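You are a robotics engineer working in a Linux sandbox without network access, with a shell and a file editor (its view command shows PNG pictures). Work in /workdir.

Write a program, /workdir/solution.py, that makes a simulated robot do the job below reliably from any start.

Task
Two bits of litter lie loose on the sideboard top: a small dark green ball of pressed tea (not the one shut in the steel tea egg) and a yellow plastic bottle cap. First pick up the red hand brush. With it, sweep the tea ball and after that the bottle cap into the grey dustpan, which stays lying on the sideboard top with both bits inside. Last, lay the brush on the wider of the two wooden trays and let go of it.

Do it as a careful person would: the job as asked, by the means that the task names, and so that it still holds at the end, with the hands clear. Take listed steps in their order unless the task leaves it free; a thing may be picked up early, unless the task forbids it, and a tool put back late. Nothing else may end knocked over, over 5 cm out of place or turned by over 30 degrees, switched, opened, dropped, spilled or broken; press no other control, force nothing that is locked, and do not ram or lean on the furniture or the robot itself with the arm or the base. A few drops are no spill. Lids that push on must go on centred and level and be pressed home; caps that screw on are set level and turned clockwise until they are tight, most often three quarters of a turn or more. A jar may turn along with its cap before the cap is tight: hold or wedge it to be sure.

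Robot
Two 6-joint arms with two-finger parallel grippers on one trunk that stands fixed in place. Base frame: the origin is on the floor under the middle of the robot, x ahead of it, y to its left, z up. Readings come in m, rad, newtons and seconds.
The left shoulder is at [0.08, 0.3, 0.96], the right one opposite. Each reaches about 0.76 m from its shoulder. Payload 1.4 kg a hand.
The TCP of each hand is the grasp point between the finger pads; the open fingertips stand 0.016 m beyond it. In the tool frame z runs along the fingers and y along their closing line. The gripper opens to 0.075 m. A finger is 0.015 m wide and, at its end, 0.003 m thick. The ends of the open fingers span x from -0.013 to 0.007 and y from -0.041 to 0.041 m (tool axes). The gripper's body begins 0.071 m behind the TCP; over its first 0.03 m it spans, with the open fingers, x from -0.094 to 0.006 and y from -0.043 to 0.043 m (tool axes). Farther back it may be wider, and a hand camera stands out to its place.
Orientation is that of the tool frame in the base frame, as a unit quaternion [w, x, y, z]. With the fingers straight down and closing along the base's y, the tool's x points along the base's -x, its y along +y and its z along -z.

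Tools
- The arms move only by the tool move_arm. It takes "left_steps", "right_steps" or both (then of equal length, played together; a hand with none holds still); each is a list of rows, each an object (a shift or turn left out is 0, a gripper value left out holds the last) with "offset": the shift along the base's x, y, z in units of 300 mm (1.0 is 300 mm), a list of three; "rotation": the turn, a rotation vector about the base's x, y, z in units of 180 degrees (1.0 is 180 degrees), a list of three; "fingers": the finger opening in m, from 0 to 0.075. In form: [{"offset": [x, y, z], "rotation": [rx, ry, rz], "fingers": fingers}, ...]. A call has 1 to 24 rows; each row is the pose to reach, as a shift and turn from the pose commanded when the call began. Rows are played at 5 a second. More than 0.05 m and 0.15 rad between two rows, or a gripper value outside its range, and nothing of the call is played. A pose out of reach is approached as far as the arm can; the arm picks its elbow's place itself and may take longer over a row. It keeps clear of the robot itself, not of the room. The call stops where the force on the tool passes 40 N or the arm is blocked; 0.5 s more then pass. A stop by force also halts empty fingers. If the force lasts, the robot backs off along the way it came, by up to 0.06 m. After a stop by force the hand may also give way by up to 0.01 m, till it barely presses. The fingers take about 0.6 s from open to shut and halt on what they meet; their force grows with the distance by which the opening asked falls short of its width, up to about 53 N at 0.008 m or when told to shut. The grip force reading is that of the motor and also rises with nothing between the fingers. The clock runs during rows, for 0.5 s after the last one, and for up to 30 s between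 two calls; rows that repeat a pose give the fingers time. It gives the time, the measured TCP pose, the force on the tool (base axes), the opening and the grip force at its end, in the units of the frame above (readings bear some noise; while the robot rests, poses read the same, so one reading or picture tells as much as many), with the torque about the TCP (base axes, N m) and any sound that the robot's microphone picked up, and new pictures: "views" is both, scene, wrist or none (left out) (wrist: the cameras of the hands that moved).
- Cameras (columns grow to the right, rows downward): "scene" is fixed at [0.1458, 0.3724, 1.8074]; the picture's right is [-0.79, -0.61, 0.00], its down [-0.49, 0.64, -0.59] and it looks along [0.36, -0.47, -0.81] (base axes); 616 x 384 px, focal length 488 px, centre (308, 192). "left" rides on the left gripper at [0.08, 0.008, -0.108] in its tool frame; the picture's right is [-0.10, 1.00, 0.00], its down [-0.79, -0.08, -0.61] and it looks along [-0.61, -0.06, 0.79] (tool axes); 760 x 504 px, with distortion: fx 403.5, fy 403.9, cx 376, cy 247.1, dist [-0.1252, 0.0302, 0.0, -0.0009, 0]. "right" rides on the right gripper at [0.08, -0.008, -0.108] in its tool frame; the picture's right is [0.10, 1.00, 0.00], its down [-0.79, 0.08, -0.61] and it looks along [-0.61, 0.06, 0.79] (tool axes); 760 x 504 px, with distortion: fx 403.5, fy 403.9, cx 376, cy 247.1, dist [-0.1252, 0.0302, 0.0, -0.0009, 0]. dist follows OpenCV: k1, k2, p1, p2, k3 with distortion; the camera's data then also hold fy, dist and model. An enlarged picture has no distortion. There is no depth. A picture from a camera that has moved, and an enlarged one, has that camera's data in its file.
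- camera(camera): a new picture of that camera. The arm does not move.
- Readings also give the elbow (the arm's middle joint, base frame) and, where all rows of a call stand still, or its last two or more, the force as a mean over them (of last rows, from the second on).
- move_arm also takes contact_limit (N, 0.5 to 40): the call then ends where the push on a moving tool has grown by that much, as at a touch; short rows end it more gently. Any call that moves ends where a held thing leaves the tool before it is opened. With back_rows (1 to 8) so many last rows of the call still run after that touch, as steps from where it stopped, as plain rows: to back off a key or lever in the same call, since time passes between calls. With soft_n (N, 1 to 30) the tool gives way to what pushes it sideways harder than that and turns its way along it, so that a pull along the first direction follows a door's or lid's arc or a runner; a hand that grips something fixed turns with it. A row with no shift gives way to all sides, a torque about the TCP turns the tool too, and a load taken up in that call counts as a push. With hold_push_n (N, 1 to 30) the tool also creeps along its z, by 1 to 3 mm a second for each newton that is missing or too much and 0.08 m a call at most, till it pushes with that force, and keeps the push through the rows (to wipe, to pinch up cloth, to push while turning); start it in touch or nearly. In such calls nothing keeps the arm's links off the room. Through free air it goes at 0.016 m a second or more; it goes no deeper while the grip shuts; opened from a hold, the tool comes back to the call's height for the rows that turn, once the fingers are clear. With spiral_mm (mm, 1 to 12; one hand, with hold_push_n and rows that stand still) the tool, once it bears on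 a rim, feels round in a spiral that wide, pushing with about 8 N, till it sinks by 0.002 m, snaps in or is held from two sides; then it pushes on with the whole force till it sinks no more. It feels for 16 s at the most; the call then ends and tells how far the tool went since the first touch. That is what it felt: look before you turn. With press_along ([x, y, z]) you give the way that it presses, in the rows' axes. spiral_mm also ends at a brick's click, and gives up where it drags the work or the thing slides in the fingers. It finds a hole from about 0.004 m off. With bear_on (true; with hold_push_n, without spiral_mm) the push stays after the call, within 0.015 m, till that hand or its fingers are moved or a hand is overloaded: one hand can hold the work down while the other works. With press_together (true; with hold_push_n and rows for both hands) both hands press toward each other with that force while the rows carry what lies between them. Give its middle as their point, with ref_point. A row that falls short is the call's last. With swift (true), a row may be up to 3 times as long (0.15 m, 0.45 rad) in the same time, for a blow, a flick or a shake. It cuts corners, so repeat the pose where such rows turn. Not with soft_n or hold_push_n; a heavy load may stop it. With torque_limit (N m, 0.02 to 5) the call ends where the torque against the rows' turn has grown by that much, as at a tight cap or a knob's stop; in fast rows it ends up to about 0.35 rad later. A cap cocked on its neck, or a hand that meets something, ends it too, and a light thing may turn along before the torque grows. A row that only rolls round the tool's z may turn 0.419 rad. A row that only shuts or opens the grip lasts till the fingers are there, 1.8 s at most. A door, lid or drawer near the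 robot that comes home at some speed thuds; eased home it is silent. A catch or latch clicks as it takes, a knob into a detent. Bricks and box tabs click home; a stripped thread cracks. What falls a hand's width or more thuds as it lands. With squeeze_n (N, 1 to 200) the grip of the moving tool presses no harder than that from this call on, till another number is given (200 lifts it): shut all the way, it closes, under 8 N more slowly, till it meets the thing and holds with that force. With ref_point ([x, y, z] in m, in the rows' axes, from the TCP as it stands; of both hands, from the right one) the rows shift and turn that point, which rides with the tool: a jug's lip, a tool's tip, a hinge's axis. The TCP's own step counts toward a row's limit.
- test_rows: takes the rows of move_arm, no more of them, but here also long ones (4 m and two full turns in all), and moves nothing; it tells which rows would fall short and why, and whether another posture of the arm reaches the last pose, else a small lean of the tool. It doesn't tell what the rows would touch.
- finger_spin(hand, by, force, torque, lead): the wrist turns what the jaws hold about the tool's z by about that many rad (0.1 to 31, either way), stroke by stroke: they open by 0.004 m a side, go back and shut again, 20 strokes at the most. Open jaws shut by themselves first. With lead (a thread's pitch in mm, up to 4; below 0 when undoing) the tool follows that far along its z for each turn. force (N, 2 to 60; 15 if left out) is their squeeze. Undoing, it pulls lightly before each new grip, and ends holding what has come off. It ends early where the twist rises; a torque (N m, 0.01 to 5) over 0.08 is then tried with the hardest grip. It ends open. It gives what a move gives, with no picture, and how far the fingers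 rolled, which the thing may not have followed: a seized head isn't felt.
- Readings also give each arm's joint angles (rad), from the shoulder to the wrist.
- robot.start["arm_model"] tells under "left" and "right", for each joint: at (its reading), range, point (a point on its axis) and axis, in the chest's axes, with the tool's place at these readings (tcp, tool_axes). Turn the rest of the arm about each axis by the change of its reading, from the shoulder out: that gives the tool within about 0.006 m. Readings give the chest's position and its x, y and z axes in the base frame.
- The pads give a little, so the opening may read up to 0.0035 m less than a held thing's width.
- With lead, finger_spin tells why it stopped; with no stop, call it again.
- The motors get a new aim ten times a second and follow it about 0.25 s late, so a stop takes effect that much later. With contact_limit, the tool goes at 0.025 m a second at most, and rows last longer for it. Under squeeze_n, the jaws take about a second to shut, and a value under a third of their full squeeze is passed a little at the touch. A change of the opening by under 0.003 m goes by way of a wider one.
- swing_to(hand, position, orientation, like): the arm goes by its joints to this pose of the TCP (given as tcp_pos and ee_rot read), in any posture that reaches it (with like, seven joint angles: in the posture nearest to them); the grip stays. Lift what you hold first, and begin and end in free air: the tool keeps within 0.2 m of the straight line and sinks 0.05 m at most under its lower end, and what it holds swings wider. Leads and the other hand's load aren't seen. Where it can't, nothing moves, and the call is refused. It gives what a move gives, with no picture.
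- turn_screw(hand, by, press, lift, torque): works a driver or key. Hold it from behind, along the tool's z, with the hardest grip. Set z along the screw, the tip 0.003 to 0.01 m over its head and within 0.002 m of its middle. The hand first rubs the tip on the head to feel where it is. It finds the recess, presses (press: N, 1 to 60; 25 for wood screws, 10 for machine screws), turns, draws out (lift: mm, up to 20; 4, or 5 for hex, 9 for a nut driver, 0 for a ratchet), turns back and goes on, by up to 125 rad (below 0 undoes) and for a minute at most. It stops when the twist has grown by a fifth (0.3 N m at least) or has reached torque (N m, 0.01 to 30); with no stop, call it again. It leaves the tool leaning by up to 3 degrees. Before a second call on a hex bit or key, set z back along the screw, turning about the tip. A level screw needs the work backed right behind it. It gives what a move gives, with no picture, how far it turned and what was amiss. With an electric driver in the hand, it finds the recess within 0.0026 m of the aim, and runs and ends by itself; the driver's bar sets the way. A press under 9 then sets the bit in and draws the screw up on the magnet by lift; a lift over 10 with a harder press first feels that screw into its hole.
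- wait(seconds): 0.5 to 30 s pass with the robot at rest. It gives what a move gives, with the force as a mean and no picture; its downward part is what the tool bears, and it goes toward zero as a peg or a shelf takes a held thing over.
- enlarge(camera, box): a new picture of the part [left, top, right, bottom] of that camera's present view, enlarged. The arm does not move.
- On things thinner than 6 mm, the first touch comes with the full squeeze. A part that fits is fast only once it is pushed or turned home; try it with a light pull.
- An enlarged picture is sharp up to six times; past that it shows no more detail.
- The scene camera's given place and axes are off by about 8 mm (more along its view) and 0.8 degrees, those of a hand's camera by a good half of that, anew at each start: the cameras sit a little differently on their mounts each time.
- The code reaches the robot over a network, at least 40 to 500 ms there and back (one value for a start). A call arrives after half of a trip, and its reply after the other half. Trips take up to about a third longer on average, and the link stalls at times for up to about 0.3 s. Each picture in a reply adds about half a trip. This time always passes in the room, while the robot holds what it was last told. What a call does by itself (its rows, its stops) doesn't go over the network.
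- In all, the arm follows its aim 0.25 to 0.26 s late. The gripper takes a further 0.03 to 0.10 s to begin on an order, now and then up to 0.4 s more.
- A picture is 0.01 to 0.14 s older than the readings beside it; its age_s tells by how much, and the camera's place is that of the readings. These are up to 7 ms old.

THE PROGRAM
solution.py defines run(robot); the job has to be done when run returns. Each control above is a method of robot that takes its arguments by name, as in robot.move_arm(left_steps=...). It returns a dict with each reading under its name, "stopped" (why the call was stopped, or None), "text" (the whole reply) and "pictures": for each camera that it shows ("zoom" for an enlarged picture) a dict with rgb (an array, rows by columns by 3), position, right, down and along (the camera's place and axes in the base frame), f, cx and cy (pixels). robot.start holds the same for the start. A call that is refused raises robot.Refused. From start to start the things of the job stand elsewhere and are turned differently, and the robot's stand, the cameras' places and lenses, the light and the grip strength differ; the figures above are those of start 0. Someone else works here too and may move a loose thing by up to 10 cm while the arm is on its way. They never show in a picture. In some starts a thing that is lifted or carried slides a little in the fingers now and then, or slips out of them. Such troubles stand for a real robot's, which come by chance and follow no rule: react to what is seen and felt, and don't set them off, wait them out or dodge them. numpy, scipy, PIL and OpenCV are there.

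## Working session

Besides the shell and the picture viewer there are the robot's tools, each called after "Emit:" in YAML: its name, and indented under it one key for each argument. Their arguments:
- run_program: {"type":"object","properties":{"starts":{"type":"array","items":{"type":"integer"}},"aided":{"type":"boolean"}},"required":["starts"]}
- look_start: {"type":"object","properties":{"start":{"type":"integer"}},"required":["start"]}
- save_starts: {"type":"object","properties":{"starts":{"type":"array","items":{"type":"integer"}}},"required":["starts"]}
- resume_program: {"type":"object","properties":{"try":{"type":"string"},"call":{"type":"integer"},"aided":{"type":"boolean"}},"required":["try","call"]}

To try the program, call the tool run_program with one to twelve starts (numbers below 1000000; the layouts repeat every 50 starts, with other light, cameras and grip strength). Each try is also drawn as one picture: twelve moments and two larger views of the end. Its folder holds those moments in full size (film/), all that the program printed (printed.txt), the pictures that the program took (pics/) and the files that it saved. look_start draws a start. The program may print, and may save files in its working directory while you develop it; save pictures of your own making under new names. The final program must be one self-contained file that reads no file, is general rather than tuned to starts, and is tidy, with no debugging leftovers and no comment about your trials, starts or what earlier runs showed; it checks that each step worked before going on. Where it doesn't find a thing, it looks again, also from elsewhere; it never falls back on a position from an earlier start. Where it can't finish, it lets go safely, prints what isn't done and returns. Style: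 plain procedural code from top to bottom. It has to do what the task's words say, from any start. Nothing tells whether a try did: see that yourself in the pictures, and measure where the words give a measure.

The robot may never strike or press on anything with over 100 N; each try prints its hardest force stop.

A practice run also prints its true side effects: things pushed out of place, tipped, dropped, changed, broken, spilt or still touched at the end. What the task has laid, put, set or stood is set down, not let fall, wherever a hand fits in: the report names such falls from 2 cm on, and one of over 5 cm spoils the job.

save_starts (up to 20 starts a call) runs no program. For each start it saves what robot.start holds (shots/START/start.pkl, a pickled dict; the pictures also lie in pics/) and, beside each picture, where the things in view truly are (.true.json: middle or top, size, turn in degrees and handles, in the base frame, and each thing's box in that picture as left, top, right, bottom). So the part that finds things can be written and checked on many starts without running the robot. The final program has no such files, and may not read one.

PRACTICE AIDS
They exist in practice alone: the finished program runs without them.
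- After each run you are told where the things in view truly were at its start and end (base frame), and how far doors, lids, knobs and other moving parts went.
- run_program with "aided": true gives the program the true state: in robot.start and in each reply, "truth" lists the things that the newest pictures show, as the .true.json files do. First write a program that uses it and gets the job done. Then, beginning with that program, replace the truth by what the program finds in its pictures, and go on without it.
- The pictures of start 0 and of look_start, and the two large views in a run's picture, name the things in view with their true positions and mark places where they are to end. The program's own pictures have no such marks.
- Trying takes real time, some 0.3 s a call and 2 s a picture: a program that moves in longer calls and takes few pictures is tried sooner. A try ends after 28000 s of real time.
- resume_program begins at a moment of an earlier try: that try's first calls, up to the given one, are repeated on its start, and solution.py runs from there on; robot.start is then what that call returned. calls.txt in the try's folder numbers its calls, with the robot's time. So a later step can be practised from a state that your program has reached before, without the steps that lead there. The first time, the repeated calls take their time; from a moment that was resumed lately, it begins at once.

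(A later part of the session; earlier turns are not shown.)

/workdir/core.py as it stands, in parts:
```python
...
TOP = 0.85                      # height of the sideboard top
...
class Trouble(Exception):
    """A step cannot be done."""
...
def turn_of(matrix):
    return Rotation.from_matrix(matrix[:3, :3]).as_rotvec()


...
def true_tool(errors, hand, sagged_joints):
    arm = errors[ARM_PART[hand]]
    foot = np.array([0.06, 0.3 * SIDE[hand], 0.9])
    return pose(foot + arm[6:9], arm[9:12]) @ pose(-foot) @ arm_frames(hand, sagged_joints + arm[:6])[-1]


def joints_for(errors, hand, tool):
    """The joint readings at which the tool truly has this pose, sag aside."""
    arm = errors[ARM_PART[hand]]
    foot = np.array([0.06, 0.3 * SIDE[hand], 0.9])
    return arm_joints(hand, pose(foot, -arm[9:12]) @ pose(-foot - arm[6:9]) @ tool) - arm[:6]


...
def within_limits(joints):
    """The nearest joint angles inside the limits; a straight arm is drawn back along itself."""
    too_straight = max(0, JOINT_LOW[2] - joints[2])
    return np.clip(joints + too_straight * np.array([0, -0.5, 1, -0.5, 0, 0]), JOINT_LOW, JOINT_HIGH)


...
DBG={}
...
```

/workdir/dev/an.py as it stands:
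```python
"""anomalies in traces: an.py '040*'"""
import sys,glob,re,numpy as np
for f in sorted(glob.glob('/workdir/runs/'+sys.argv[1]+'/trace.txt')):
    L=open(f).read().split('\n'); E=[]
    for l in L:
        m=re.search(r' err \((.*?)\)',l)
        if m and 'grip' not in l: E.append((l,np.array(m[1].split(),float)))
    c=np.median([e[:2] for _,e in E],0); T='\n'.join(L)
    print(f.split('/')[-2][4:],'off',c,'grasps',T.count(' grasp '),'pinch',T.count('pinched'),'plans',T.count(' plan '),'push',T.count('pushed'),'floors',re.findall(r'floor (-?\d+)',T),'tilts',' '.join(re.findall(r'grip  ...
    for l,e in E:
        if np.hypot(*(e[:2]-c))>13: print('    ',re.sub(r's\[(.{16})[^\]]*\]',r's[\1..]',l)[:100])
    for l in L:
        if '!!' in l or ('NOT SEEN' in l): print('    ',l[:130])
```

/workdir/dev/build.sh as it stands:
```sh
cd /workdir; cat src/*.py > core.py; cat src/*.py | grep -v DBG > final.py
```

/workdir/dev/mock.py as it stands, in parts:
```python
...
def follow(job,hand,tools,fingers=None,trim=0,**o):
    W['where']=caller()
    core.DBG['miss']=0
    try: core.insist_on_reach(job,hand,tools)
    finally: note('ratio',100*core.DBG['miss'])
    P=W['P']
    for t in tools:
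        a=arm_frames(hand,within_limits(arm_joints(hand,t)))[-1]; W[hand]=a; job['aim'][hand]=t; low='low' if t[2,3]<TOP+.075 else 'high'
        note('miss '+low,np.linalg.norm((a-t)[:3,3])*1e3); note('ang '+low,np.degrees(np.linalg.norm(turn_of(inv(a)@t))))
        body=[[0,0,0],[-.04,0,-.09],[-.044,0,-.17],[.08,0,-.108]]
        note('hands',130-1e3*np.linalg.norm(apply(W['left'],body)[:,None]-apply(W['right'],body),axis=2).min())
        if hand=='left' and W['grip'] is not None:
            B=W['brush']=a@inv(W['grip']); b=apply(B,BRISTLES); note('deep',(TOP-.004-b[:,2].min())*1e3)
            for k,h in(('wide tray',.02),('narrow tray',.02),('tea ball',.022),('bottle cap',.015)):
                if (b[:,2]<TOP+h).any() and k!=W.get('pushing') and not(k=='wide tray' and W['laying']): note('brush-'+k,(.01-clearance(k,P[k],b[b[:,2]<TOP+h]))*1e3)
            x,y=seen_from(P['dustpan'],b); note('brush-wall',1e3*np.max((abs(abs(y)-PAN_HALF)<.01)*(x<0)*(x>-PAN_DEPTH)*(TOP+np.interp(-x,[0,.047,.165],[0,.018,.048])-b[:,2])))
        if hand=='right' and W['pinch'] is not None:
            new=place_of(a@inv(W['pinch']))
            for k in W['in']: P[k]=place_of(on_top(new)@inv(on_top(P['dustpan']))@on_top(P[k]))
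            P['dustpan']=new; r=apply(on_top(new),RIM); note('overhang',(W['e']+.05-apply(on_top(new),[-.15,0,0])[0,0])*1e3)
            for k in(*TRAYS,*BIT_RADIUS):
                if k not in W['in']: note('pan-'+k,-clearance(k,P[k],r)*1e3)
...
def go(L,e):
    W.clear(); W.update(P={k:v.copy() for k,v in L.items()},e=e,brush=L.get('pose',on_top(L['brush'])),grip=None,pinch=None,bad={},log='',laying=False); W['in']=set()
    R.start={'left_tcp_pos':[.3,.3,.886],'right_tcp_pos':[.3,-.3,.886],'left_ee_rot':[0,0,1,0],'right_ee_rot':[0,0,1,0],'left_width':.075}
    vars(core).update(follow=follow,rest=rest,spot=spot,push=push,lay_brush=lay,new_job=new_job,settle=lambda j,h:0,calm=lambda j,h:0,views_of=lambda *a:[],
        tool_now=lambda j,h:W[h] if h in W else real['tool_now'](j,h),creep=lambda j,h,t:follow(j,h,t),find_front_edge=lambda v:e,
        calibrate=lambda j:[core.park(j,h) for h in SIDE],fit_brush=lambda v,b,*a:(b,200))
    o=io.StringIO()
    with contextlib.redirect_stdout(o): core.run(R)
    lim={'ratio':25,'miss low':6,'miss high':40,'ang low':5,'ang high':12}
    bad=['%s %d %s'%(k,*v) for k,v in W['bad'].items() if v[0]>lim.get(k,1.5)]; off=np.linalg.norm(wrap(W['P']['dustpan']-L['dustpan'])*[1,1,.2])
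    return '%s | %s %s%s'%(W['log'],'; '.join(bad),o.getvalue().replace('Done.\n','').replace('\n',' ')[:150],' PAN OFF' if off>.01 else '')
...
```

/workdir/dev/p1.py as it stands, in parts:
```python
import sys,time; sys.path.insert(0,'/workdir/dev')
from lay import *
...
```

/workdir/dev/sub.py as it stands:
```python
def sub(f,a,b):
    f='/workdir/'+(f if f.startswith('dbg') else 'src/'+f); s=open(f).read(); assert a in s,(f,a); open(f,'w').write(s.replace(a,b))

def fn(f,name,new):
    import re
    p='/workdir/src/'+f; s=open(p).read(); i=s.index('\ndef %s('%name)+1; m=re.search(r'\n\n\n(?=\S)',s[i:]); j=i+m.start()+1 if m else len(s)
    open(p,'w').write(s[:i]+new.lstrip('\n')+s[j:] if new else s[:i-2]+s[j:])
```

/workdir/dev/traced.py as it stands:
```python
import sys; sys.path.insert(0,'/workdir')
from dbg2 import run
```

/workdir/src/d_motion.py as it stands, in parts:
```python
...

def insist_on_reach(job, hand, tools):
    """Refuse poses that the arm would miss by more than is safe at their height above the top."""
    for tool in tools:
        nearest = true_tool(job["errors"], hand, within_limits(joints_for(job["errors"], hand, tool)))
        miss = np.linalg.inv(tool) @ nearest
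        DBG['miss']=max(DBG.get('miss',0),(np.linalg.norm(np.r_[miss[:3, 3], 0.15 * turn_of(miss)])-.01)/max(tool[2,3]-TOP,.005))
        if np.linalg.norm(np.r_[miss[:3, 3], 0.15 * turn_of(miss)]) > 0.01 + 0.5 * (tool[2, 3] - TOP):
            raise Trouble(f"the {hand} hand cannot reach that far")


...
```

```bash
cd /workdir; cat > /tmp/e.py <<'EOF'
import sys; sys.path.insert(0,'/workdir/dev')
from sub import *
sub('d_motion.py','''(np.linalg.norm(np.r_[miss[:3, 3], 0.15 * turn_of(miss)])-.01)/max(tool[2,3]-TOP,.005))''','''(np.linalg.norm(np.r_[miss[:3, 3], 0.15 * turn_of(miss)]))/max(0.025, tool[2, 3] - TOP - 0.03))''')
sub('d_motion.py','''> 0.01 + 0.5 * (tool[2, 3] - TOP):''','''> max(0.025, tool[2, 3] - TOP - 0.03):''')
EOF
python /tmp/e.py; sh dev/build.sh
cd dev; sed -i "s/'ratio':25/'ratio':50/; s/if v\[0\]>lim.get(k,1.5)/if v[0]>lim.get(k,7 if k=='pan-narrow tray' else 1.5)/" mock.py
(timeout 570 python mock.py R 0 30 > /tmp/m0.txt 2>&1 &) ; timeout 560 python mock.py R 30 60 > /tmp/m1.txt 2>&1; sleep 10; cat /tmp/m0.txt /tmp/m1.txt
```

```text
0 br 569 0 128 |  | ratio 110 grasp_brush Giving up: the left hand cannot reach that far Could not pick up the brush. Not done: pick up the brush; sweep in the tea ball; sweep in the bottle ca
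1 br 513 97 -16 | G0 P-67 P71 b13 t3 b1 P71 | miss low 8 pinch_pan 
2 br 431 110 3 | G0 P22 P71 b16 t2 b1 P71 |  
3 br 554 240 24 | G0 P-94 P43 t14 b11 P43 | miss low 6 pinch_pan 
4 br 478 278 15 | G0 P38 t4 t2 b4 |  
5 br 401 122 -32 | G0 P110 t5 b5 |  
6 br 380 159 93 | G0G0 P-56 P72 t1 b3 P72 |  
7 br 456 89 -88 | G0 P115 P88 t4 b3 P88 |  
8 br 479 126 -38 | G0 P-45 P41 t3 t0 b3 P41 | hands 2 <lambda> 
9 br 509 225 -72 | G0 P-76 P35 t14 b11 t2 b3 P35 |  
10 br 513 217 -124 | G1G0 P4 P71 b12 t4 b3 P71 |  
11 br 468 303 43 | G0 P-126 P-70 P39 t5 b4 P39 P-70 | miss low 9 pinch_pan; miss high 40 park 
12 br 446 133 -16 | G0 P-54 P71 t4 t1 b4 P71 | miss high 40 park 
13 br 445 39 37 | G0 P-179 P88 t6 t3 b4 b1 P88 |  
14 br 476 263 83 | G0G0 P-50 P40 t4 t1 b3 P40 |  
15 br 597 5 140 |  | ratio 117 grasp_brush Giving up: the left hand cannot reach that far Could not pick up the brush. Not done: pick up the brush; sweep in the tea ball; sweep in the bottle ca
16 br 451 305 -72 | G0 P-24 P71 b11 t2 b5 P71 |  
17 br 468 275 -54 | G0 P-102 P40 t25 t19 b9 P40 |  
18 br 480 40 45 | G-1G0 P169 P88 t5 t2 b4 P88 | miss high 44 grasp_brush; ang high 13 grasp_brush 
19 br 474 228 43 | G0 P-68 P70 b10 t2 b1 P70 |  
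20 br 480 86 -71 | G0 P-13 P71 t4 t1 b3 b0 P71 |  
21 br 464 141 56 | G0 P-109 P34 P71 t4 t2 b5 P71 P34 | ratio 55 park; miss high 56 park; ang high 13 park 
22 br 454 163 60 | G0 P38 b29 t5 b3 | brush-wall 8 push 
23 br 490 96 -39 | G0 P-101 P41 b27 t5 b2 P41 | ratio 54 park; miss high 55 park; ang high 13 park; brush-wall 16 push 
24 br 514 182 134 | G0G0 P-34 P44 b13 t5 b3 b0 P44 |  
25 br 393 31 -92 | G0 P-72 P54 t21 t3 t0 b3 P54 |  
26 br 588 76 150 |  | ratio 101 grasp_brush; miss high 67 park Giving up: the left hand cannot reach that far Could not pick up the brush. Not done: pick up the brush; sweep in the tea ball; sweep in the bottle ca
27 br 478 58 129 | G-1G0 P-67 P51 t8 t3 b7 P51 |  
28 br 405 308 -56 | G0 P-61 P55 t22 t17 b7 P55 |  
29 br 425 210 -94 | G0 P-43 P71 t3 b2 P71 |  
30 br 414 127 32 | G0 P-25 P71 t1 b1 P71 |  
31 br 396 135 91 | G0G0 P-116 P18 P71 b13 t3 t0 b5 b2 P71 P18 | miss low 8 pinch_pan 
32 br 472 104 -48 | G0 P26 P71 b9 t3 b4 P71 |  
33 br 528 67 -89 | G0 P31 P71 b9 t4 b4 P71 |  
34 br 426 12 108 | G0G0 P-115 P17 P71 b11 t3 b1 P71 P17 |  
35 br 396 186 27 | G0 P146 P88 t3 b3 P88 |  
36 br 394 147 21 | G0 P-61 P58 b12 t2 b2 P58 | miss low 6 pinch_pan 
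37 br 564 122 -170 | G3G0 P-65 P57 t1 b2 P57 | miss low 6 pinch_pan; hands 7 <lambda> 
38 br 419 23 84 | G0G0 P-90 P53 t3 t0 b3 P53 |  
39 br 517 253 -125 | G0G0 P14 P71 b9 t2 b3 P71 |  
40 br 514 34 49 | G-2G0 P-58 P25 P71 b48 t3 b3 b1 P71 P25 | miss high 53 grasp_brush; brush-tea ball 9 <lambda> 
41 br 407 181 -53 | G0 P36 b30 t5 b5 | brush-wall 17 push 
42 br 423 218 88 | G0G0 P-46 P43 t4 b3 b1 P43 |  
43 br 448 134 -17 | G0 P31 P71 b11 t3 b2 P71 |  
44 br 456 312 -80 | G0 P-87 P53 t3 t0 b3 P53 | ratio 51 lift_brush; miss high 41 grasp_brush 
45 br 413 40 100 | G0G0 P34 P71 t8 b4 P71 | miss high 42 grasp_brush 
46 br 402 233 98 | G0G0 P99 b10 t3 b3 |  
47 br 489 207 131 | G0G0 P91 t2 b3 |  
48 br 506 246 -104 | G0G0 P34 b10 t4 b6 b1 |  
49 br 398 272 -38 | G0 P33 P71 b9 t3 b2 P71 |  
50 br 512 128 -84 | G0 P-94 P48 t21 b15 P48 | miss low 6 pinch_pan; overhang 2 slide_pan 
51 br 562 69 110 |  | ratio 115 grasp_brush; ang high 17 park Giving up: the left hand cannot reach that far Could not pick up the brush. Not done: pick up the brush; sweep in the tea ball; sweep in the bottle ca
52 br 454 60 76 | G0G0 P-112 P25 P71 b9 t2 b4 P71 P25 | miss high 47 park 
53 br 573 134 132 | G-3 | ratio 101 stand_aside Giving up: the left hand cannot reach that far Could not pick up the brush. Giving up: the left hand cannot reach that far Could not take the hands cl
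54 br 408 145 60 | G0 P6 P71 t3 t1 b4 b1 P71 | ratio 57 lift_brush; miss high 43 grasp_brush 
55 br 402 7 -69 | G0 P-58 P50 t9 t3 b7 P50 |  
56 br 519 188 -86 | G0 P-173 P179 P167 P88 b10 t4 b4 P88 P167 P179 | miss low 17 pinch_pan; miss high 50 park 
57 br 405 80 19 | G0 P-38 P71 b10 t2 b1 P71 |  
58 br 398 125 -48 | G0 P12 P71 b11 t4 b3 P71 |  
59 br 442 19 51 | G-1G0 P-92 P50 t19 b12 P50 | ratio 59 let_go; miss high 50 grasp_brush; ang high 13 grasp_brush 
```

```bash
cd /workdir; cat > /tmp/e.py <<'EOF'
import sys; sys.path.insert(0,'/workdir/dev')
from sub import *
fn('d_motion.py','insist_on_reach','''def insist_on_reach(job, hand, tool):
    """Refuse a pose that the arm would miss by more than is safe at its height above the top."""
    nearest = true_tool(job["errors"], hand, within_limits(joints_for(job["errors"], hand, tool)))
    miss = np.linalg.inv(tool) @ nearest
    DBG['miss']=np.linalg.norm(np.r_[miss[:3, 3], 0.15 * turn_of(miss)])/max(0.025, tool[2, 3] - TOP - 0.03)
    if np.linalg.norm(np.r_[miss[:3, 3], 0.15 * turn_of(miss)]) > max(0.025, tool[2, 3] - TOP - 0.03):
        raise Trouble(f"the {hand} hand cannot reach that far")
''')
sub('d_motion.py','    insist_on_reach(job, hand, tools)\n','    insist_on_reach(job, hand, tools[-1])\n')
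EOF
python /tmp/e.py; sh dev/build.sh; sed -i 's/core.insist_on_reach(job,hand,tools)/core.insist_on_reach(job,hand,tools[-1])/' dev/mock.py; cd dev; python mock.py N 53 0 26 51; cd ..; cp dev/traced.py solution.py
```

```text
53 br 573 134 132 | G-3G0 P78 b12 t5 b4 | ratio 54 let_go; miss high 78 stand_aside; ang high 13 grasp_brush 
0 br 569 0 128 |  | ratio 120 grasp_brush Giving up: the left hand cannot reach that far Could not pick up the brush. Not done: pick up the brush; sweep in the tea ball; sweep in the bottle ca
26 br 588 76 150 |  | ratio 110 grasp_brush; miss high 67 park Giving up: the left hand cannot reach that far Could not pick up the brush. Not done: pick up the brush; sweep in the tea ball; sweep in the bottle ca
51 br 562 69 110 |  | ratio 158 grasp_brush; ang high 17 park Giving up: the left hand cannot reach that far Could not pick up the brush. Not done: pick up the brush; sweep in the tea ball; sweep in the bottle ca
```

Emit:
run_program:
  starts: [36,44,41,4040,4045,4014,4022,4026]
  aided: true

```text
start 36: the program ran to its end; ended at 441 s after 288 calls; force stops 0; side effects: none; picture: runs/050_start36/film.png
truly, at the start (base frame, m): hand brush middle [0.431, 0.155, 0.889], turned -56.0 degrees; pressed tea nugget middle [0.452, -0.064, 0.859], turned -92.0 degrees; dustpan middle [0.541, -0.333, 0.882], turned -93.0 degrees; lid middle [0.52, -0.12, 0.856], turned -90.0 degrees; wide wooden tray middle [0.689, 0.225, 0.859], turned -92.0 degrees; middle left sideboard drawer middle [0.537, -0.389, 0.715], slid to 0.0 (shut 0.0, open 0.32); far left sideboard drawer middle [0.537, 0.094, 0.715], slid to 0.0 (shut 0.0, open 0.32)
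truly, at the end (base frame, m): hand brush middle [0.66, 0.238, 0.897], turned -54.0 degrees; pressed tea nugget middle [0.532, -0.384, 0.863], turned 90.0 degrees; dustpan middle [0.526, -0.333, 0.882], turned -93.0 degrees; lid middle [0.562, -0.393, 0.86], turned 113.0 degrees; wide wooden tray middle [0.689, 0.225, 0.859], turned -92.0 degrees
truly, parts that move: middle left sideboard drawer slides from 0 (shut) to 320 (open) mm: 0 at the start, 0 to 0 on the way, 0 at the end; far left sideboard drawer slides from 0 (shut) to 320 (open) mm: 0 at the start, 0 to 0 on the way, 0 at the end; middle right sideboard drawer slides from 0 (shut) to 320 (open) mm: 0 at the start, 0 to 0 on the way, 0 at the end
Done.

start 44: the program ran to its end; ended at 483 s after 351 calls; force stops 0; side effects: none; picture: runs/050_start44/film.png
truly, at the start (base frame, m): hand brush middle [0.445, 0.118, 0.889], turned 83.0 degrees; pressed tea nugget middle [0.595, -0.117, 0.859], turned 20.0 degrees; dustpan middle [0.503, -0.345, 0.882], turned -89.0 degrees; lid middle [0.52, -0.12, 0.856], turned -90.0 degrees; wide wooden tray middle [0.71, 0.228, 0.859], turned -145.0 degrees; middle left sideboard drawer middle [0.537, -0.389, 0.715], slid to 0.0 (shut 0.0, open 0.32); far left sideboard drawer middle [0.537, 0.094, 0.715], slid to 0.0 (shut 0.0, open 0.32); narrow wooden tray middle [0.802, -0.207, 0.859], turned -105.0 degrees
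truly, at the end (base frame, m): hand brush middle [0.69, 0.215, 0.897], turned 28.0 degrees; pressed tea nugget middle [0.561, -0.361, 0.862], turned 5.0 degrees; dustpan middle [0.494, -0.345, 0.882], turned -88.0 degrees; lid middle [0.536, -0.399, 0.86], turned 120.0 degrees; wide wooden tray middle [0.71, 0.228, 0.859], turned -145.0 degrees
truly, parts that move: middle left sideboard drawer slides from 0 (shut) to 320 (open) mm: 0 at the start, 0 to 0 on the way, 0 at the end; far left sideboard drawer slides from 0 (shut) to 320 (open) mm: 0 at the start, 0 to 0 on the way, 0 at the end
Done.

start 41: the program ran to its end; ended at 394 s after 299 calls; force stops 0; side effects: none; picture: runs/050_start41/film.png
truly, at the start (base frame, m): hand brush middle [0.551, 0.103, 0.889], turned -177.0 degrees; pressed tea nugget middle [0.572, 0.042, 0.859], turned -117.0 degrees; dustpan middle [0.54, -0.308, 0.882], turned 90.0 degrees; lid middle [0.47, -0.07, 0.856], turned -90.0 degrees; wide wooden tray middle [0.598, 0.318, 0.859], turned 3.0 degrees; far left sideboard drawer middle [0.487, 0.144, 0.715], slid to 0.0 (shut 0.0, open 0.32); middle left sideboard drawer middle [0.487, -0.339, 0.715], slid to 0.0 (shut 0.0, open 0.32)
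truly, at the end (base frame, m): hand brush middle [0.533, 0.283, 0.897], turned 4.0 degrees; pressed tea nugget middle [0.522, -0.272, 0.862], turned -51.0 degrees; dustpan middle [0.542, -0.312, 0.882], turned 90.0 degrees; lid middle [0.503, -0.249, 0.86], turned -81.0 degrees; wide wooden tray middle [0.549, 0.29, 0.859], turned 3.0 degrees; middle left sideboard drawer middle [0.487, -0.339, 0.715], slid to 0.0 (shut 0.0, open 0.32)
truly, parts that move: far left sideboard drawer slides from 0 (shut) to 320 (open) mm: 0 at the start, 0 to 0 on the way, 0 at the end; middle left sideboard drawer slides from 0 (shut) to 320 (open) mm: 0 at the start, 0 to 0 on the way, 0 at the end
Done.

start 4040: the program ran to its end; ended at 396 s after 299 calls; force stops 0; side effects: none; picture: runs/050_start4040/film.png
truly, at the start (base frame, m): hand brush middle [0.532, 0.14, 0.889], turned 88.0 degrees; pressed tea nugget middle [0.703, -0.118, 0.859], turned -18.0 degrees; dustpan middle [0.64, -0.358, 0.882], turned 90.0 degrees; lid middle [0.57, -0.12, 0.856], turned -90.0 degrees; wide wooden tray middle [0.772, 0.153, 0.859], turned 165.0 degrees; middle left sideboard drawer middle [0.587, -0.389, 0.715], slid to 0.0 (shut 0.0, open 0.32); far left sideboard drawer middle [0.587, 0.094, 0.715], slid to 0.0 (shut 0.0, open 0.32)
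truly, at the end (base frame, m): hand brush middle [0.749, 0.156, 0.897], turned -13.0 degrees; pressed tea nugget middle [0.646, -0.332, 0.862], turned 4.0 degrees; dustpan middle [0.641, -0.36, 0.882], turned 92.0 degrees; lid middle [0.605, -0.319, 0.86], turned -62.0 degrees; wide wooden tray middle [0.772, 0.153, 0.859], turned 165.0 degrees
truly, parts that move: middle left sideboard drawer slides from 0 (shut) to 320 (open) mm: 0 at the start, 0 to 0 on the way, 0 at the end; far left sideboard drawer slides from 0 (shut) to 320 (open) mm: 0 at the start, 0 to 0 on the way, 0 at the end
Done.

start 4045: the program ran to its end; ended at 364 s after 267 calls; force stops 0; side effects: none; picture: runs/050_start4045/film.png
truly, at the start (base frame, m): hand brush middle [0.517, 0.158, 0.889], turned 76.0 degrees; pressed tea nugget middle [0.688, 0.04, 0.859], turned 131.0 degrees; dustpan middle [0.64, -0.258, 0.882], turned 90.0 degrees; lid middle [0.57, -0.02, 0.856], turned -90.0 degrees; wide wooden tray middle [0.757, 0.311, 0.859], turned -10.0 degrees; middle left sideboard drawer middle [0.587, -0.289, 0.715], slid to 0.0 (shut 0.0, open 0.32); far left sideboard drawer middle [0.587, 0.194, 0.715], slid to 0.0 (shut 0.0, open 0.32)
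truly, at the end (base frame, m): hand brush middle [0.748, 0.315, 0.897], turned -4.0 degrees; pressed tea nugget middle [0.592, -0.197, 0.863], turned 141.0 degrees; dustpan middle [0.64, -0.261, 0.882], turned 90.0 degrees; lid middle [0.62, -0.204, 0.86], turned -87.0 degrees; wide wooden tray middle [0.757, 0.311, 0.859], turned -10.0 degrees
truly, parts that move: middle left sideboard drawer slides from 0 (shut) to 320 (open) mm: 0 at the start, 0 to 0 on the way, 0 at the end; far left sideboard drawer slides from 0 (shut) to 320 (open) mm: 0 at the start, 0 to 0 on the way, 0 at the end
Done.

start 4014: the simulator could not run this start; take another

start 4022: the program ran to its end; ended at 442 s after 331 calls; force stops 0; side effects: none; picture: runs/050_start4022/film.png
truly, at the start (base frame, m): hand brush middle [0.41, 0.255, 0.889], turned -92.0 degrees; pressed tea nugget middle [0.408, -0.054, 0.859], turned -24.0 degrees; dustpan middle [0.435, -0.272, 0.882], turned 0.0 degrees; lid middle [0.47, -0.07, 0.856], turned -90.0 degrees; wide wooden tray middle [0.625, 0.283, 0.859], turned 88.0 degrees; middle left sideboard drawer middle [0.487, -0.339, 0.715], slid to 0.0 (shut 0.0, open 0.32); narrow wooden tray middle [0.752, -0.157, 0.859], turned -105.0 degrees; torn wrapper scrap middle [0.759, -0.095, 0.86], its own corners [[0.762, -0.107, 0.858], [0.743, -0.099, 0.858], [0.755, -0.092, 0.861], [0.772, -0.082, 0.858]], 100% lying open; empty tea wrapper middle [0.779, -0.131, 0.862], its own corners [[0.749, -0.119, 0.858], [0.756, -0.17, 0.862], [0.825, -0.152, 0.87], [0.809, -0.088, 0.861]], 100% lying open; glass middle [0.848, -0.374, 0.893], turned -90.0 degrees
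truly, at the end (base frame, m): hand brush middle [0.603, 0.268, 0.897], turned 60.0 degrees; pressed tea nugget middle [0.493, -0.213, 0.863], turned -121.0 degrees; dustpan middle [0.43, -0.271, 0.882], turned 0.0 degrees; lid middle [0.486, -0.282, 0.86], turned -169.0 degrees; wide wooden tray middle [0.625, 0.283, 0.859], turned 88.0 degrees; milk jug middle [0.375, -0.875, 0.9], turned 0.0 degrees; middle left sideboard drawer middle [0.487, -0.339, 0.715], slid to 0.0 (shut 0.0, open 0.32)
truly, parts that move: middle left sideboard drawer slides from 0 (shut) to 320 (open) mm: 0 at the start, 0 to 0 on the way, 0 at the end; far left sideboard drawer slides from 0 (shut) to 320 (open) mm: 0 at the start, 0 to 0 on the way, 0 at the end
Done.

start 4026: the program ran to its end; ended at 555 s after 338 calls; force stops 0; side effects: none; picture: runs/050_start4026/film.png
truly, at the start (base frame, m): hand brush middle [0.504, 0.307, 0.889], turned -87.0 degrees; pressed tea nugget middle [0.645, -0.001, 0.859], turned -40.0 degrees; dustpan middle [0.69, -0.308, 0.882], turned 90.0 degrees; lid middle [0.62, -0.07, 0.856], turned -90.0 degrees; wide wooden tray middle [0.777, 0.272, 0.859], turned 102.0 degrees; middle left sideboard drawer middle [0.637, -0.339, 0.715], slid to 0.0 (shut 0.0, open 0.32)
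truly, at the end (base frame, m): hand brush middle [0.727, 0.273, 0.897], turned -22.0 degrees; pressed tea nugget middle [0.625, -0.269, 0.862], turned -32.0 degrees; dustpan middle [0.69, -0.304, 0.882], turned 91.0 degrees; lid middle [0.672, -0.258, 0.86], turned -44.0 degrees; wide wooden tray middle [0.777, 0.272, 0.859], turned 102.0 degrees
truly, parts that move: middle left sideboard drawer slides from 0 (shut) to 320 (open) mm: 0 at the start, 0 to 0 on the way, 0 at the end; far left sideboard drawer slides from 0 (shut) to 320 (open) mm: 0 at the start, 0 to 0 on the way, 0 at the end
Done.
```

```bash
cd /workdir; python dev/an.py '050*'; cat runs/050_start36/trace.txt | cut -c1-150
```

```text
start36 off [-3. -1.] grasps 1 pinch 3 plans 2 push 2 floors ['0', '0'] tilts 37 38 37 38 time 440 cpu 86
start4022 off [-8. -1.] grasps 1 pinch 3 plans 3 push 3 floors ['0', '0', '-1'] tilts 37 38 38 38 38 time 442 cpu 90
start4026 off [-8. -1.] grasps 2 pinch 1 plans 5 push 4 floors ['-1', '0', '0', '-1'] tilts 0 1 37 38 38 37 37 38 38 time 555 cpu 100
     260  bottle cap (654 69 0) s[  4. 100.   0.] ..]
     264  bottle cap (655 69 0) s[  5. 100.   0.] ..]
     270  bottle cap (650 64 0) s[ 3. 92.  0.] err..]
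     142  tea ball NOT SEEN s[11. 11.  2.] true (645 -1 -40) tilt0 f0
start4040 off [2. 3.] grasps 2 pinch 1 plans 3 push 3 floors ['1', '0', '-1'] tilts 0 -6 37 38 38 43 46 time 396 cpu 86
     217  tea ball (627 -274 0) s[86. 96. 89.] err..]
     221  tea ball (626 -273 0) s[84. 91. 89.] err..]
     251  tea ball (631 -250 0) s[89. 92. 90.] err..]
start4045 off [-10.  -2.] grasps 2 pinch 1 plans 2 push 2 floors ['-1', '-1'] tilts 0 0 37 37 38 38 time 363 cpu 79
start41 off [ 2. -1.] grasps 2 pinch 1 plans 3 push 3 floors ['0', '0', '0'] tilts 32 32 38 38 37 38 38 time 393 cpu 86
start44 off [-10.   0.] grasps 2 pinch 3 plans 3 push 3 floors ['-1', '0', '0'] tilts 17 17 38 38 38 38 39 time 483 cpu 102
     239  tea ball (475 -314 0) s[ 2. 96. 95.] err..]
     243  tea ball (475 -313 0) s[ 1. 96. 95.] err..]
     271  tea ball (405 -343 0) s[ 2. 90. 99.] err..]
  0 SURVEY
 51  brush (428 151 -56) s[-5. 56. 21.] err (-3 -4 0) tilt0 f0
 51  dustpan (528 -504 -93) s[ 4. 48.  7. 41. 23.  0.  3.  3.  9.  0.  4. 11. 26. 10. 19. 19.] err (-4 0 0) tilt0 f0
 51  wide tray (682 224 -91) s[65.  0. 34.  7. 14. 17. 32. 50. 44. 15. 41. 50. 28. 58. 27. 49.] err (-7 -1 1) tilt0 f0
 51  tea ball (450 -65 0) s[ 97.  99. 100.  13.  99.  99.  78.  99. 100.  11. 100. 100. 100. 100.  99.  95.] err (-2 -1 0) tilt0 f0 pan [-434. -103.]
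 51  bottle cap (516 -121 0) s[100. 100. 100. 100. 100. 100. 100. 100.  82.   1. 100. 100. 100. 100. 100.  91.] err (-4 -1 0) tilt0 f0 pan [-382.  -33
 51  narrow tray (795 -203 -104) s[11. 30.  4. 25. 22. 17. 39.  6. 28. 12. 31. 36. 37. 27. 37. 28.]
 55 brush (429 150 -56) s[54.  0.  0.] err (-2 -5 0) tilt0 f0
 55 grasp [-75.   0.  61.] y0 t37 l0 lean 0.0
 62  brush (428 151 -56) s[-19.  62.   0.] err (-3 -4 0) tilt0 f0
 74  grip [-75.   1.  60.] y0 t37 l0 w21.7 agree 178 h56 true f37 t9 err [-3. -4.  0.]
 74 SWEEP_IN tea ball
 78  dustpan (533 -504 -92) s[48.  7. 18.] err (0 0 1) tilt0 f0
 82  tea ball (446 -65 0) s[100.  66.   0.] err (-6 -1 0) tilt0 f0 pan [-435. -104.]
 82  bottle cap (519 -121 0) s[100.   1.   0.] err (-1 -1 0) tilt0 f0 pan [-382.  -29.]
 88   dustpan (534 -505 -92) s[46.  9. 29.] err (1 -1 1) tilt0 f0
 95   dustpan (523 -503 -93) s[44.  4. 13.] err (-5 1 0) tilt1 f0
 96  pinched True w2.7 [-180. -124.   38.] y0 t29 l0
 96  put (583 -218 51)
107 SWEEP_IN tea ball
111  dustpan (585 -221 50) s[43.  0. 43.] err (-1 0 0) tilt0 f0
117   dustpan (586 -221 50) s[49.  0. 17.] err (0 0 0) tilt0 f0
124   dustpan (584 -225 50) s[49.  0. 13.] err (-3 1 1) tilt0 f-1
125  pinched True w2.7 [-218.   60.   38.] y-90 t23 l0
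129  tea ball (448 -65 0) s[100.  99.   0.] err (-4 -1 0) tilt0 f0 pan [ 35. 207.]
129  bottle cap (519 -121 0) s[100.  87.   0.] err (-1 -1 0) tilt0 f0 pan [ 38. 117.]
129  plan 19 tea ball (448 -65 -9) [ 97. 189.] pan (422 -155 90)
141  grip [-75.   1.  60.] y0 t38 l0 w21.7 agree 184 h55 true f34 t9 err [ 0. -2.  1.] panerr (-5 2 1)
141  tea ball (446 -65 0) s[99.  4. 13.] err (-6 -1 0) tilt0 f0 pan [ 92. -22.]
171  pushed floor 0 
172 SWEEP_IN tea ball
176  tea ball (417 -246 0) s[99. 96. 98.] err (-5 1 0) tilt0 f4 pan [-90.   5.]
176  bottle cap (519 -121 0) s[100.   0.  85.] err (-1 -1 0) tilt0 f0 pan [ 36. -96.]
176 SWEEP_IN bottle cap
180  tea ball (416 -247 0) s[99. 94. 98.] err (-6 0 0) tilt0 f4 pan [-90.   6.]
180  bottle cap (519 -121 0) s[100.   0.  86.] err (-1 -1 0) tilt0 f0 pan [ 36. -96.]
180  plan 14 bottle cap (519 -121 -26) [ 65. 204.] pan (487 -211 74)
190  grip [-75.   1.  60.] y0 t37 l0 w21.7 agree 182 h55 true f35 t8 err [ 1. -2.  1.] panerr (-3 1 1)
190  bottle cap (523 -122 0) s[100.  96.   0.] err (3 -2 0) tilt0 f0 pan [97. -8.]
203  pushed floor 0 flick [  6. 204. 204.]
204 SWEEP_IN bottle cap
208  tea ball (441 -327 0) s[100.  97.  98.] err (-5 0 0) tilt0 f4 pan [-123.   13.]
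208  bottle cap (416 -312 0) s[100.  84. 100.] err (-3 0 0) tilt0 f4 pan [-115.   41.]
208 LEAVE_PAN
208  put (584 -225 50)
219 LEAVE_PAN
223  dustpan (581 -228 50) s[51.  0. 36.] err (-2 2 1) tilt0 f0
229   dustpan (580 -228 50) s[43.  0. 23.] err (-3 2 1) tilt0 f0
237   dustpan (582 -229 49) s[44.  0. 11.] err (-1 1 0) tilt0 f0
238  pinched True w2.7 [-180. -124.   38.] y0 t29 l0
238  put (523 -503 -93)
252 LEAVE_PAN
256  dustpan (516 -503 -93) s[48.  0. 30.] err (-2 1 0) tilt0 f0
260 dustpan (516 -503 -92) s[48.  0. 32.] err (-1 1 1) tilt0 f0
260 tea ball (530 -388 0) s[ 99.   0. 100.] err (-2 -4 0) tilt0 f4 pan [-116.    9.]
260 bottle cap (560 -394 0) s[100.   0. 100.] err (-2 -1 0) tilt0 f4 pan [-111.   39.]
260 LAY_BRUSH
267  wide tray (685 221 88) s[78. 16.  0.] err (-4 -4 -180) tilt0 f0
272  grip [-75.   1.  60.] y0 t38 l0 w21.7 agree 181 h50 true f36 t7 err [-3. -2. -2.]
272  wide tray (683 223 -91) s[66. 40.  0.] err (-6 -2 1) tilt0 f0
272  stand (656 234 -54)
278 LAY_BRUSH
282  brush (653 239 -54) s[66.  0.  0.] err (-7 1 0) tilt0 f8
282  wide tray (683 222 -91) s[70. 36.  0.] err (-6 -3 1) tilt0 f0
288 time 440 cpu 86
```

View /workdir/runs/050_start36/film.png

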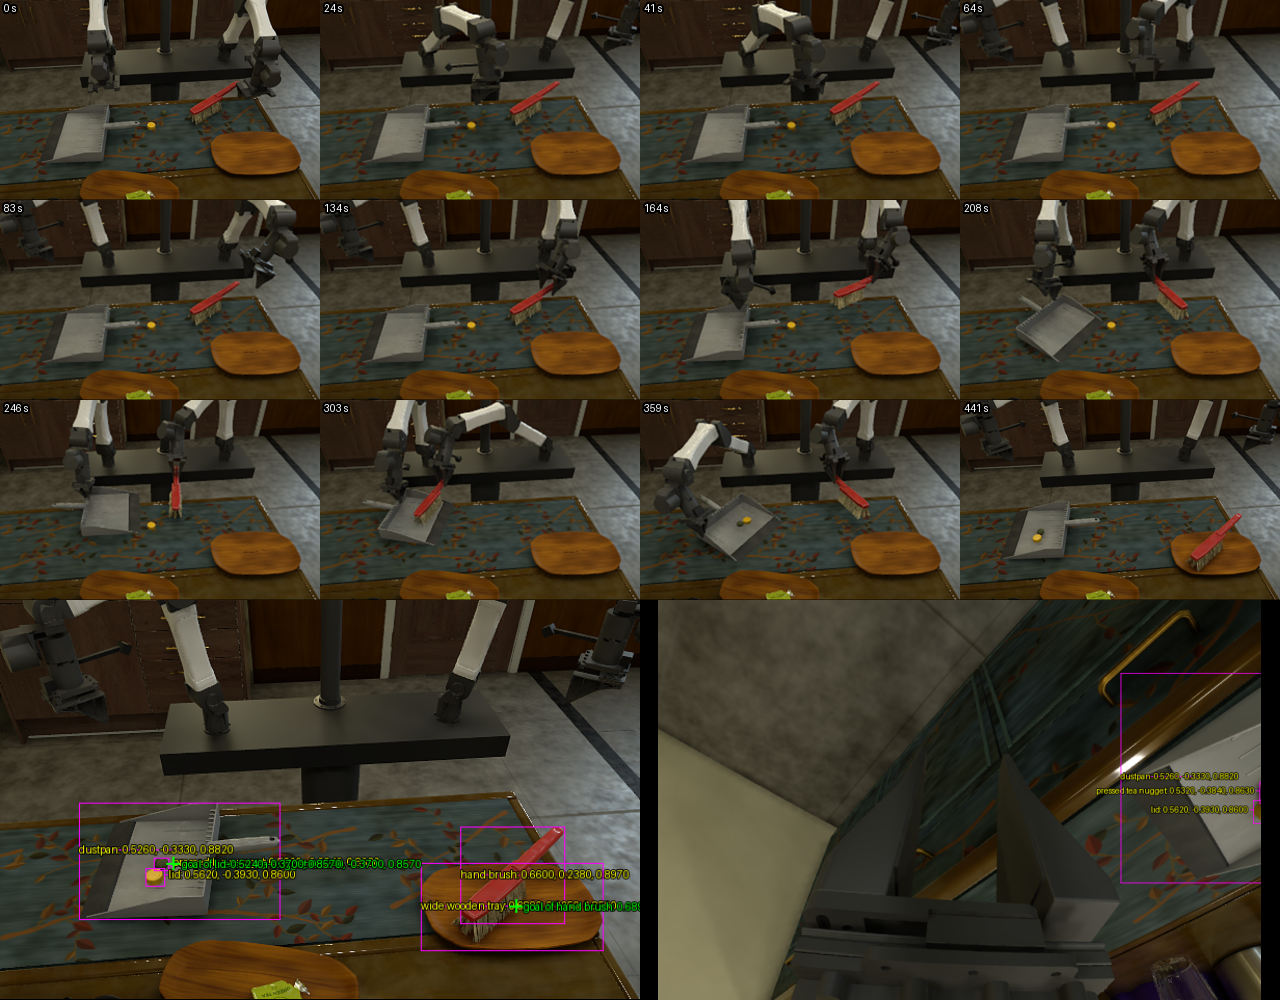

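```bash
cd /workdir; sed -E 's/s\[(.{16})[^]]*\]/s[\1..]/' runs/050_start4026/trace.txt | cut -c1-140; echo; sed -E 's/s\[(.{16})[^]]*\]/s[\1..]/' runs/050_start41/trace.txt | grep -E "tray|gr|brush|stand" | cut -c1-140
```

```text
  0 SURVEY
 51  brush (494 303 -87) s[ 0. 37. 37.] err (-10 -4 0) tilt0 f0
 51  dustpan (683 -137 90) s[13. 51. 17. 26. ..] err (-7 0 0) tilt0 f0
 51  wide tray (768 271 102) s[63.  0.  0.  7. ..] err (-9 -1 0) tilt0 f0
 51  tea ball (637 -3 0) s[ 99.  99.  99.  ..] err (-8 -2 0) tilt0 f0 pan [134.  46.]
 51  bottle cap (611 -71 0) s[100. 100. 100. 1..] err (-9 -1 0) tilt0 f0 pan [66. 72.]
 51  narrow tray (891 -156 76) s[ 3. 13.  0. 10. ..]
 55 brush (493 308 -87) s[67.  0.  0.] err (-11 1 0) tilt0 f0
 55 grasp [-55.   0.  60.] y0 t0 l0 lean 0.0
 62  brush (493 304 -87) s[56. 26.  0.] err (-11 -3 0) tilt0 f0
 76  grip [-57.   0.  60.] y0 t0 l0 w21.7 agree 188 h56 true f34 t8 err [-10.  -2.   3.]
 80 wide tray (769 273 101) s[62. 43.  0.] err (-8 1 -1) tilt0 f0
 80 tea ball (636 -3 0) s[99. 15.  0.] err..]
 80 bottle cap (613 -70 0) s[100.   0.   0.] ..]
 85 grip [-57.   0.  60.] y0 t1 l0 w21.7 agree 187 h53 true f33 t8 err [-9. -3.  2.]
 85 stand (530 287 -56)
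 94 brush (529 286 -56) s[-10.  46.   0.] err (-7 -4 0) tilt0 f0
 94 grasp [-75.   0.  61.] y0 t37 l0 lean 0.0
100  brush (529 286 -55) s[44. 24.  0.] err (-7 -4 1) tilt0 f0
112  grip [-73.   1.  61.] y0 t37 l0 w21.7 agree 178 h59 true f37 t9 err [-9. -3.  2.]
112 SWEEP_IN tea ball
116  dustpan (683 -136 90) s[53. 10.  0.] err (-7 0 0) tilt0 f0
122   dustpan (683 -136 90) s[50.  8. 34.] err (-7 0 0) tilt0 f0
131   dustpan (683 -136 90) s[49.  9. 18.] err (-7 1 0) tilt0 f0
132  pinched True w2.6 [-218.   60.   38.] y-90 t34 l0
136  tea ball (636 -3 0) s[99. 13.  4.] err..]
136  bottle cap (613 -70 0) s[100.  88.   0.] ..]
136  plan 45 tea ball (636 -3 -66) [118.  92.] pan False
142  grip [-72.   1.  61.] y0 t38 l0 w21.7 agree 171 h54 true f37 t7 err [-9. -6. -0.] panerr (-7 1 0)
142  tea ball NOT SEEN s[11. 11.  2.] true (645 -1 -40) tilt0 f0
162  pushed floor -1 
163 SWEEP_IN tea ball
167  tea ball (551 -43 0) s[98. 89.  0.] err..]
167  bottle cap (615 -72 0) s[100.  13.   0.] ..]
167  plan 14 bottle cap (615 -72 -22) [  24. -138.] pan False
173  grip [-73.   1.  62.] y0 t38 l0 w21.7 agree 171 h55 true f36 t9 err [-6. -3. -1.] panerr (-7 1 0)
173  bottle cap (613 -70 0) s[100. 100.   0.] ..]
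198  pushed floor 0 
199 SWEEP_IN tea ball
203  tea ball (554 -39 0) s[96. 99.  1.] err..]
203  bottle cap (669 62 0) s[100.  95.   0.] ..]
203  plan 4 tea ball (554 -39 -12) [ 36. 161.] pan (580 -88 90)
214  grip [-73.   1.  61.] y0 t37 l0 w21.7 agree 182 h56 true f34 t9 err [-6. -2.  1.] panerr (-5 2 0)
214  tea ball (564 -43 0) s[  7. 100.   0.] ..]
242  pushed floor 0 
243 SWEEP_IN tea ball
247  tea ball (518 -200 0) s[99. 99. 91.] err..]
247  bottle cap (669 62 0) s[100.  84.   0.] ..]
247 SWEEP_IN bottle cap
251  tea ball (518 -200 0) s[99. 97. 92.] err..]
251  bottle cap (669 62 0) s[100.  84.   0.] ..]
251  plan 4 bottle cap (669 62 -14) [ 64. 230.] pan (658 -58 80)
260  grip [-73.   1.  61.] y0 t37 l0 w21.7 agree 190 h56 true f37 t8 err [-6. -0.  0.] panerr (-5 1 -1)
260  bottle cap (654 69 0) s[  4. 100.   0.] ..]
260 SWEEP_IN bottle cap
264  tea ball (576 -155 0) s[100.  93.  97.] ..]
264  bottle cap (655 69 0) s[  5. 100.   0.] ..]
264  plan 1 bottle cap (655 69 -12) [ 58. 231.] pan (658 -58 80)
270  grip [-73.   1.  61.] y0 t38 l0 w21.7 agree 193 h55 true f35 t8 err [-7. -2.  1.] panerr (-5 1 -1)
270  bottle cap (650 64 0) s[ 3. 92.  0.] err..]
287  pushed floor -1 flick [ 31. 231. 231.]
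288 SWEEP_IN bottle cap
292  tea ball (567 -187 0) s[100.  97.  57.] ..]
292  bottle cap (617 -181 0) s[100.  83.  95.] ..]
292 LEAVE_PAN
292  put (683 -136 90)
302 LEAVE_PAN
306  dustpan (680 -134 91) s[52. 10. 26.] err (-8 -1 0) tilt0 f0
310 dustpan (680 -133 91) s[52. 10. 24.] err (-8 -1 0) tilt0 f0
310 tea ball (615 -273 0) s[100.   0.  61.] ..]
310 bottle cap (665 -260 0) s[100.   0. 100.] ..]
310 LAY_BRUSH
317  wide tray (767 272 -76) s[63. 18.  0.] err (-10 0 -178) tilt0 f0
322  grip [-73.   1.  61.] y0 t38 l0 w21.7 agree 198 h49 true f32 t7 err [-6. -0. -0.]
322  wide tray (768 274 101) s[51. 60.  0.] err (-9 2 -1) tilt0 f0
322  stand (723 270 -22)
328 LAY_BRUSH
332  brush (722 273 -22) s[68.  0.  0.] err (-5 0 0) tilt0 f8
332  wide tray (769 273 102) s[55. 58.  0.] err (-8 1 0) tilt0 f0
338 time 555 cpu 100

 51  brush (550 103 -177) s[71. -8. 70.] err (-1 0 0) tilt0 f0
 51  wide tray (600 315 -177) s[62.  0.  0.  0. ..] err (2 -3 180) tilt0 f0
 51  narrow tray (752 -158 75) s[20. 50. 21. 35. ..]
 55 brush (550 102 -177) s[69.  0.  0.] err (-1 -1 0) tilt0 f0
 55 grasp [-55.   0.  60.] y-180 t32 l0 lean 0.3
 62  brush (550 103 -177) s[64.  6.  0.] err (-1 0 0) tilt0 f0
 76  grip [-55.   0.  59.] y-180 t32 l-2 w21.8 agree 209 h48 true f22 t20 err [1. 2. 2.]
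 80 wide tray (601 315 -177) s[63. 17.  0.] err (3 -3 180) tilt0 f0
 85 grip [-55.   1.  59.] y-180 t32 l-2 w21.8 agree 193 h51 true f29 t9 err [-2. -2.  2.]
 85 stand (420 150 -95)
 96 brush (422 152 -94) s[51.  0.  0.] err (0 -1 0) tilt0 f0
 96 grasp [-75.   0.  61.] y0 t37 l0 lean 0.0
103  brush (424 149 -94) s[-1. 53.  0.] err (2 -4 0) tilt0 f0
115  grip [-76.  -1.  60.] y0 t38 l0 w21.8 agree 180 h54 true f35 t8 err [ 1. -4. -0.]
143  grip [-76.  -1.  60.] y0 t38 l0 w21.8 agree 158 h55 true f36 t8 err [4. 0. 1.] panerr (3 1 0)
181  grip [-76.  -1.  60.] y0 t37 l0 w21.8 agree 179 h54 true f34 t8 err [ 6. -1.  1.] panerr (0 2 0)
231  grip [-76.  -0.  60.] y0 t38 l0 w21.8 agree 183 h57 true f36 t8 err [ 4. -1.  1.] panerr (3 0 -1)
277  wide tray (552 287 4) s[70. 34.  0.] err (3 -3 1) tilt0 f0
282  grip [-75.  -1.  60.] y0 t38 l0 w21.8 agree 164 h49 true f32 t8 err [ 5.  2. -0.]
282  wide tray (552 288 -177) s[59. 30.  0.] err (3 -2 -180) tilt0 f0
282  stand (540 286 4)
293  brush (534 282 4) s[ 66. -21.   0.] err (1 -1 0) tilt0 f8
293  wide tray (551 288 4) s[61. 48.  0.] err (2 -2 1) tilt0 f0
```

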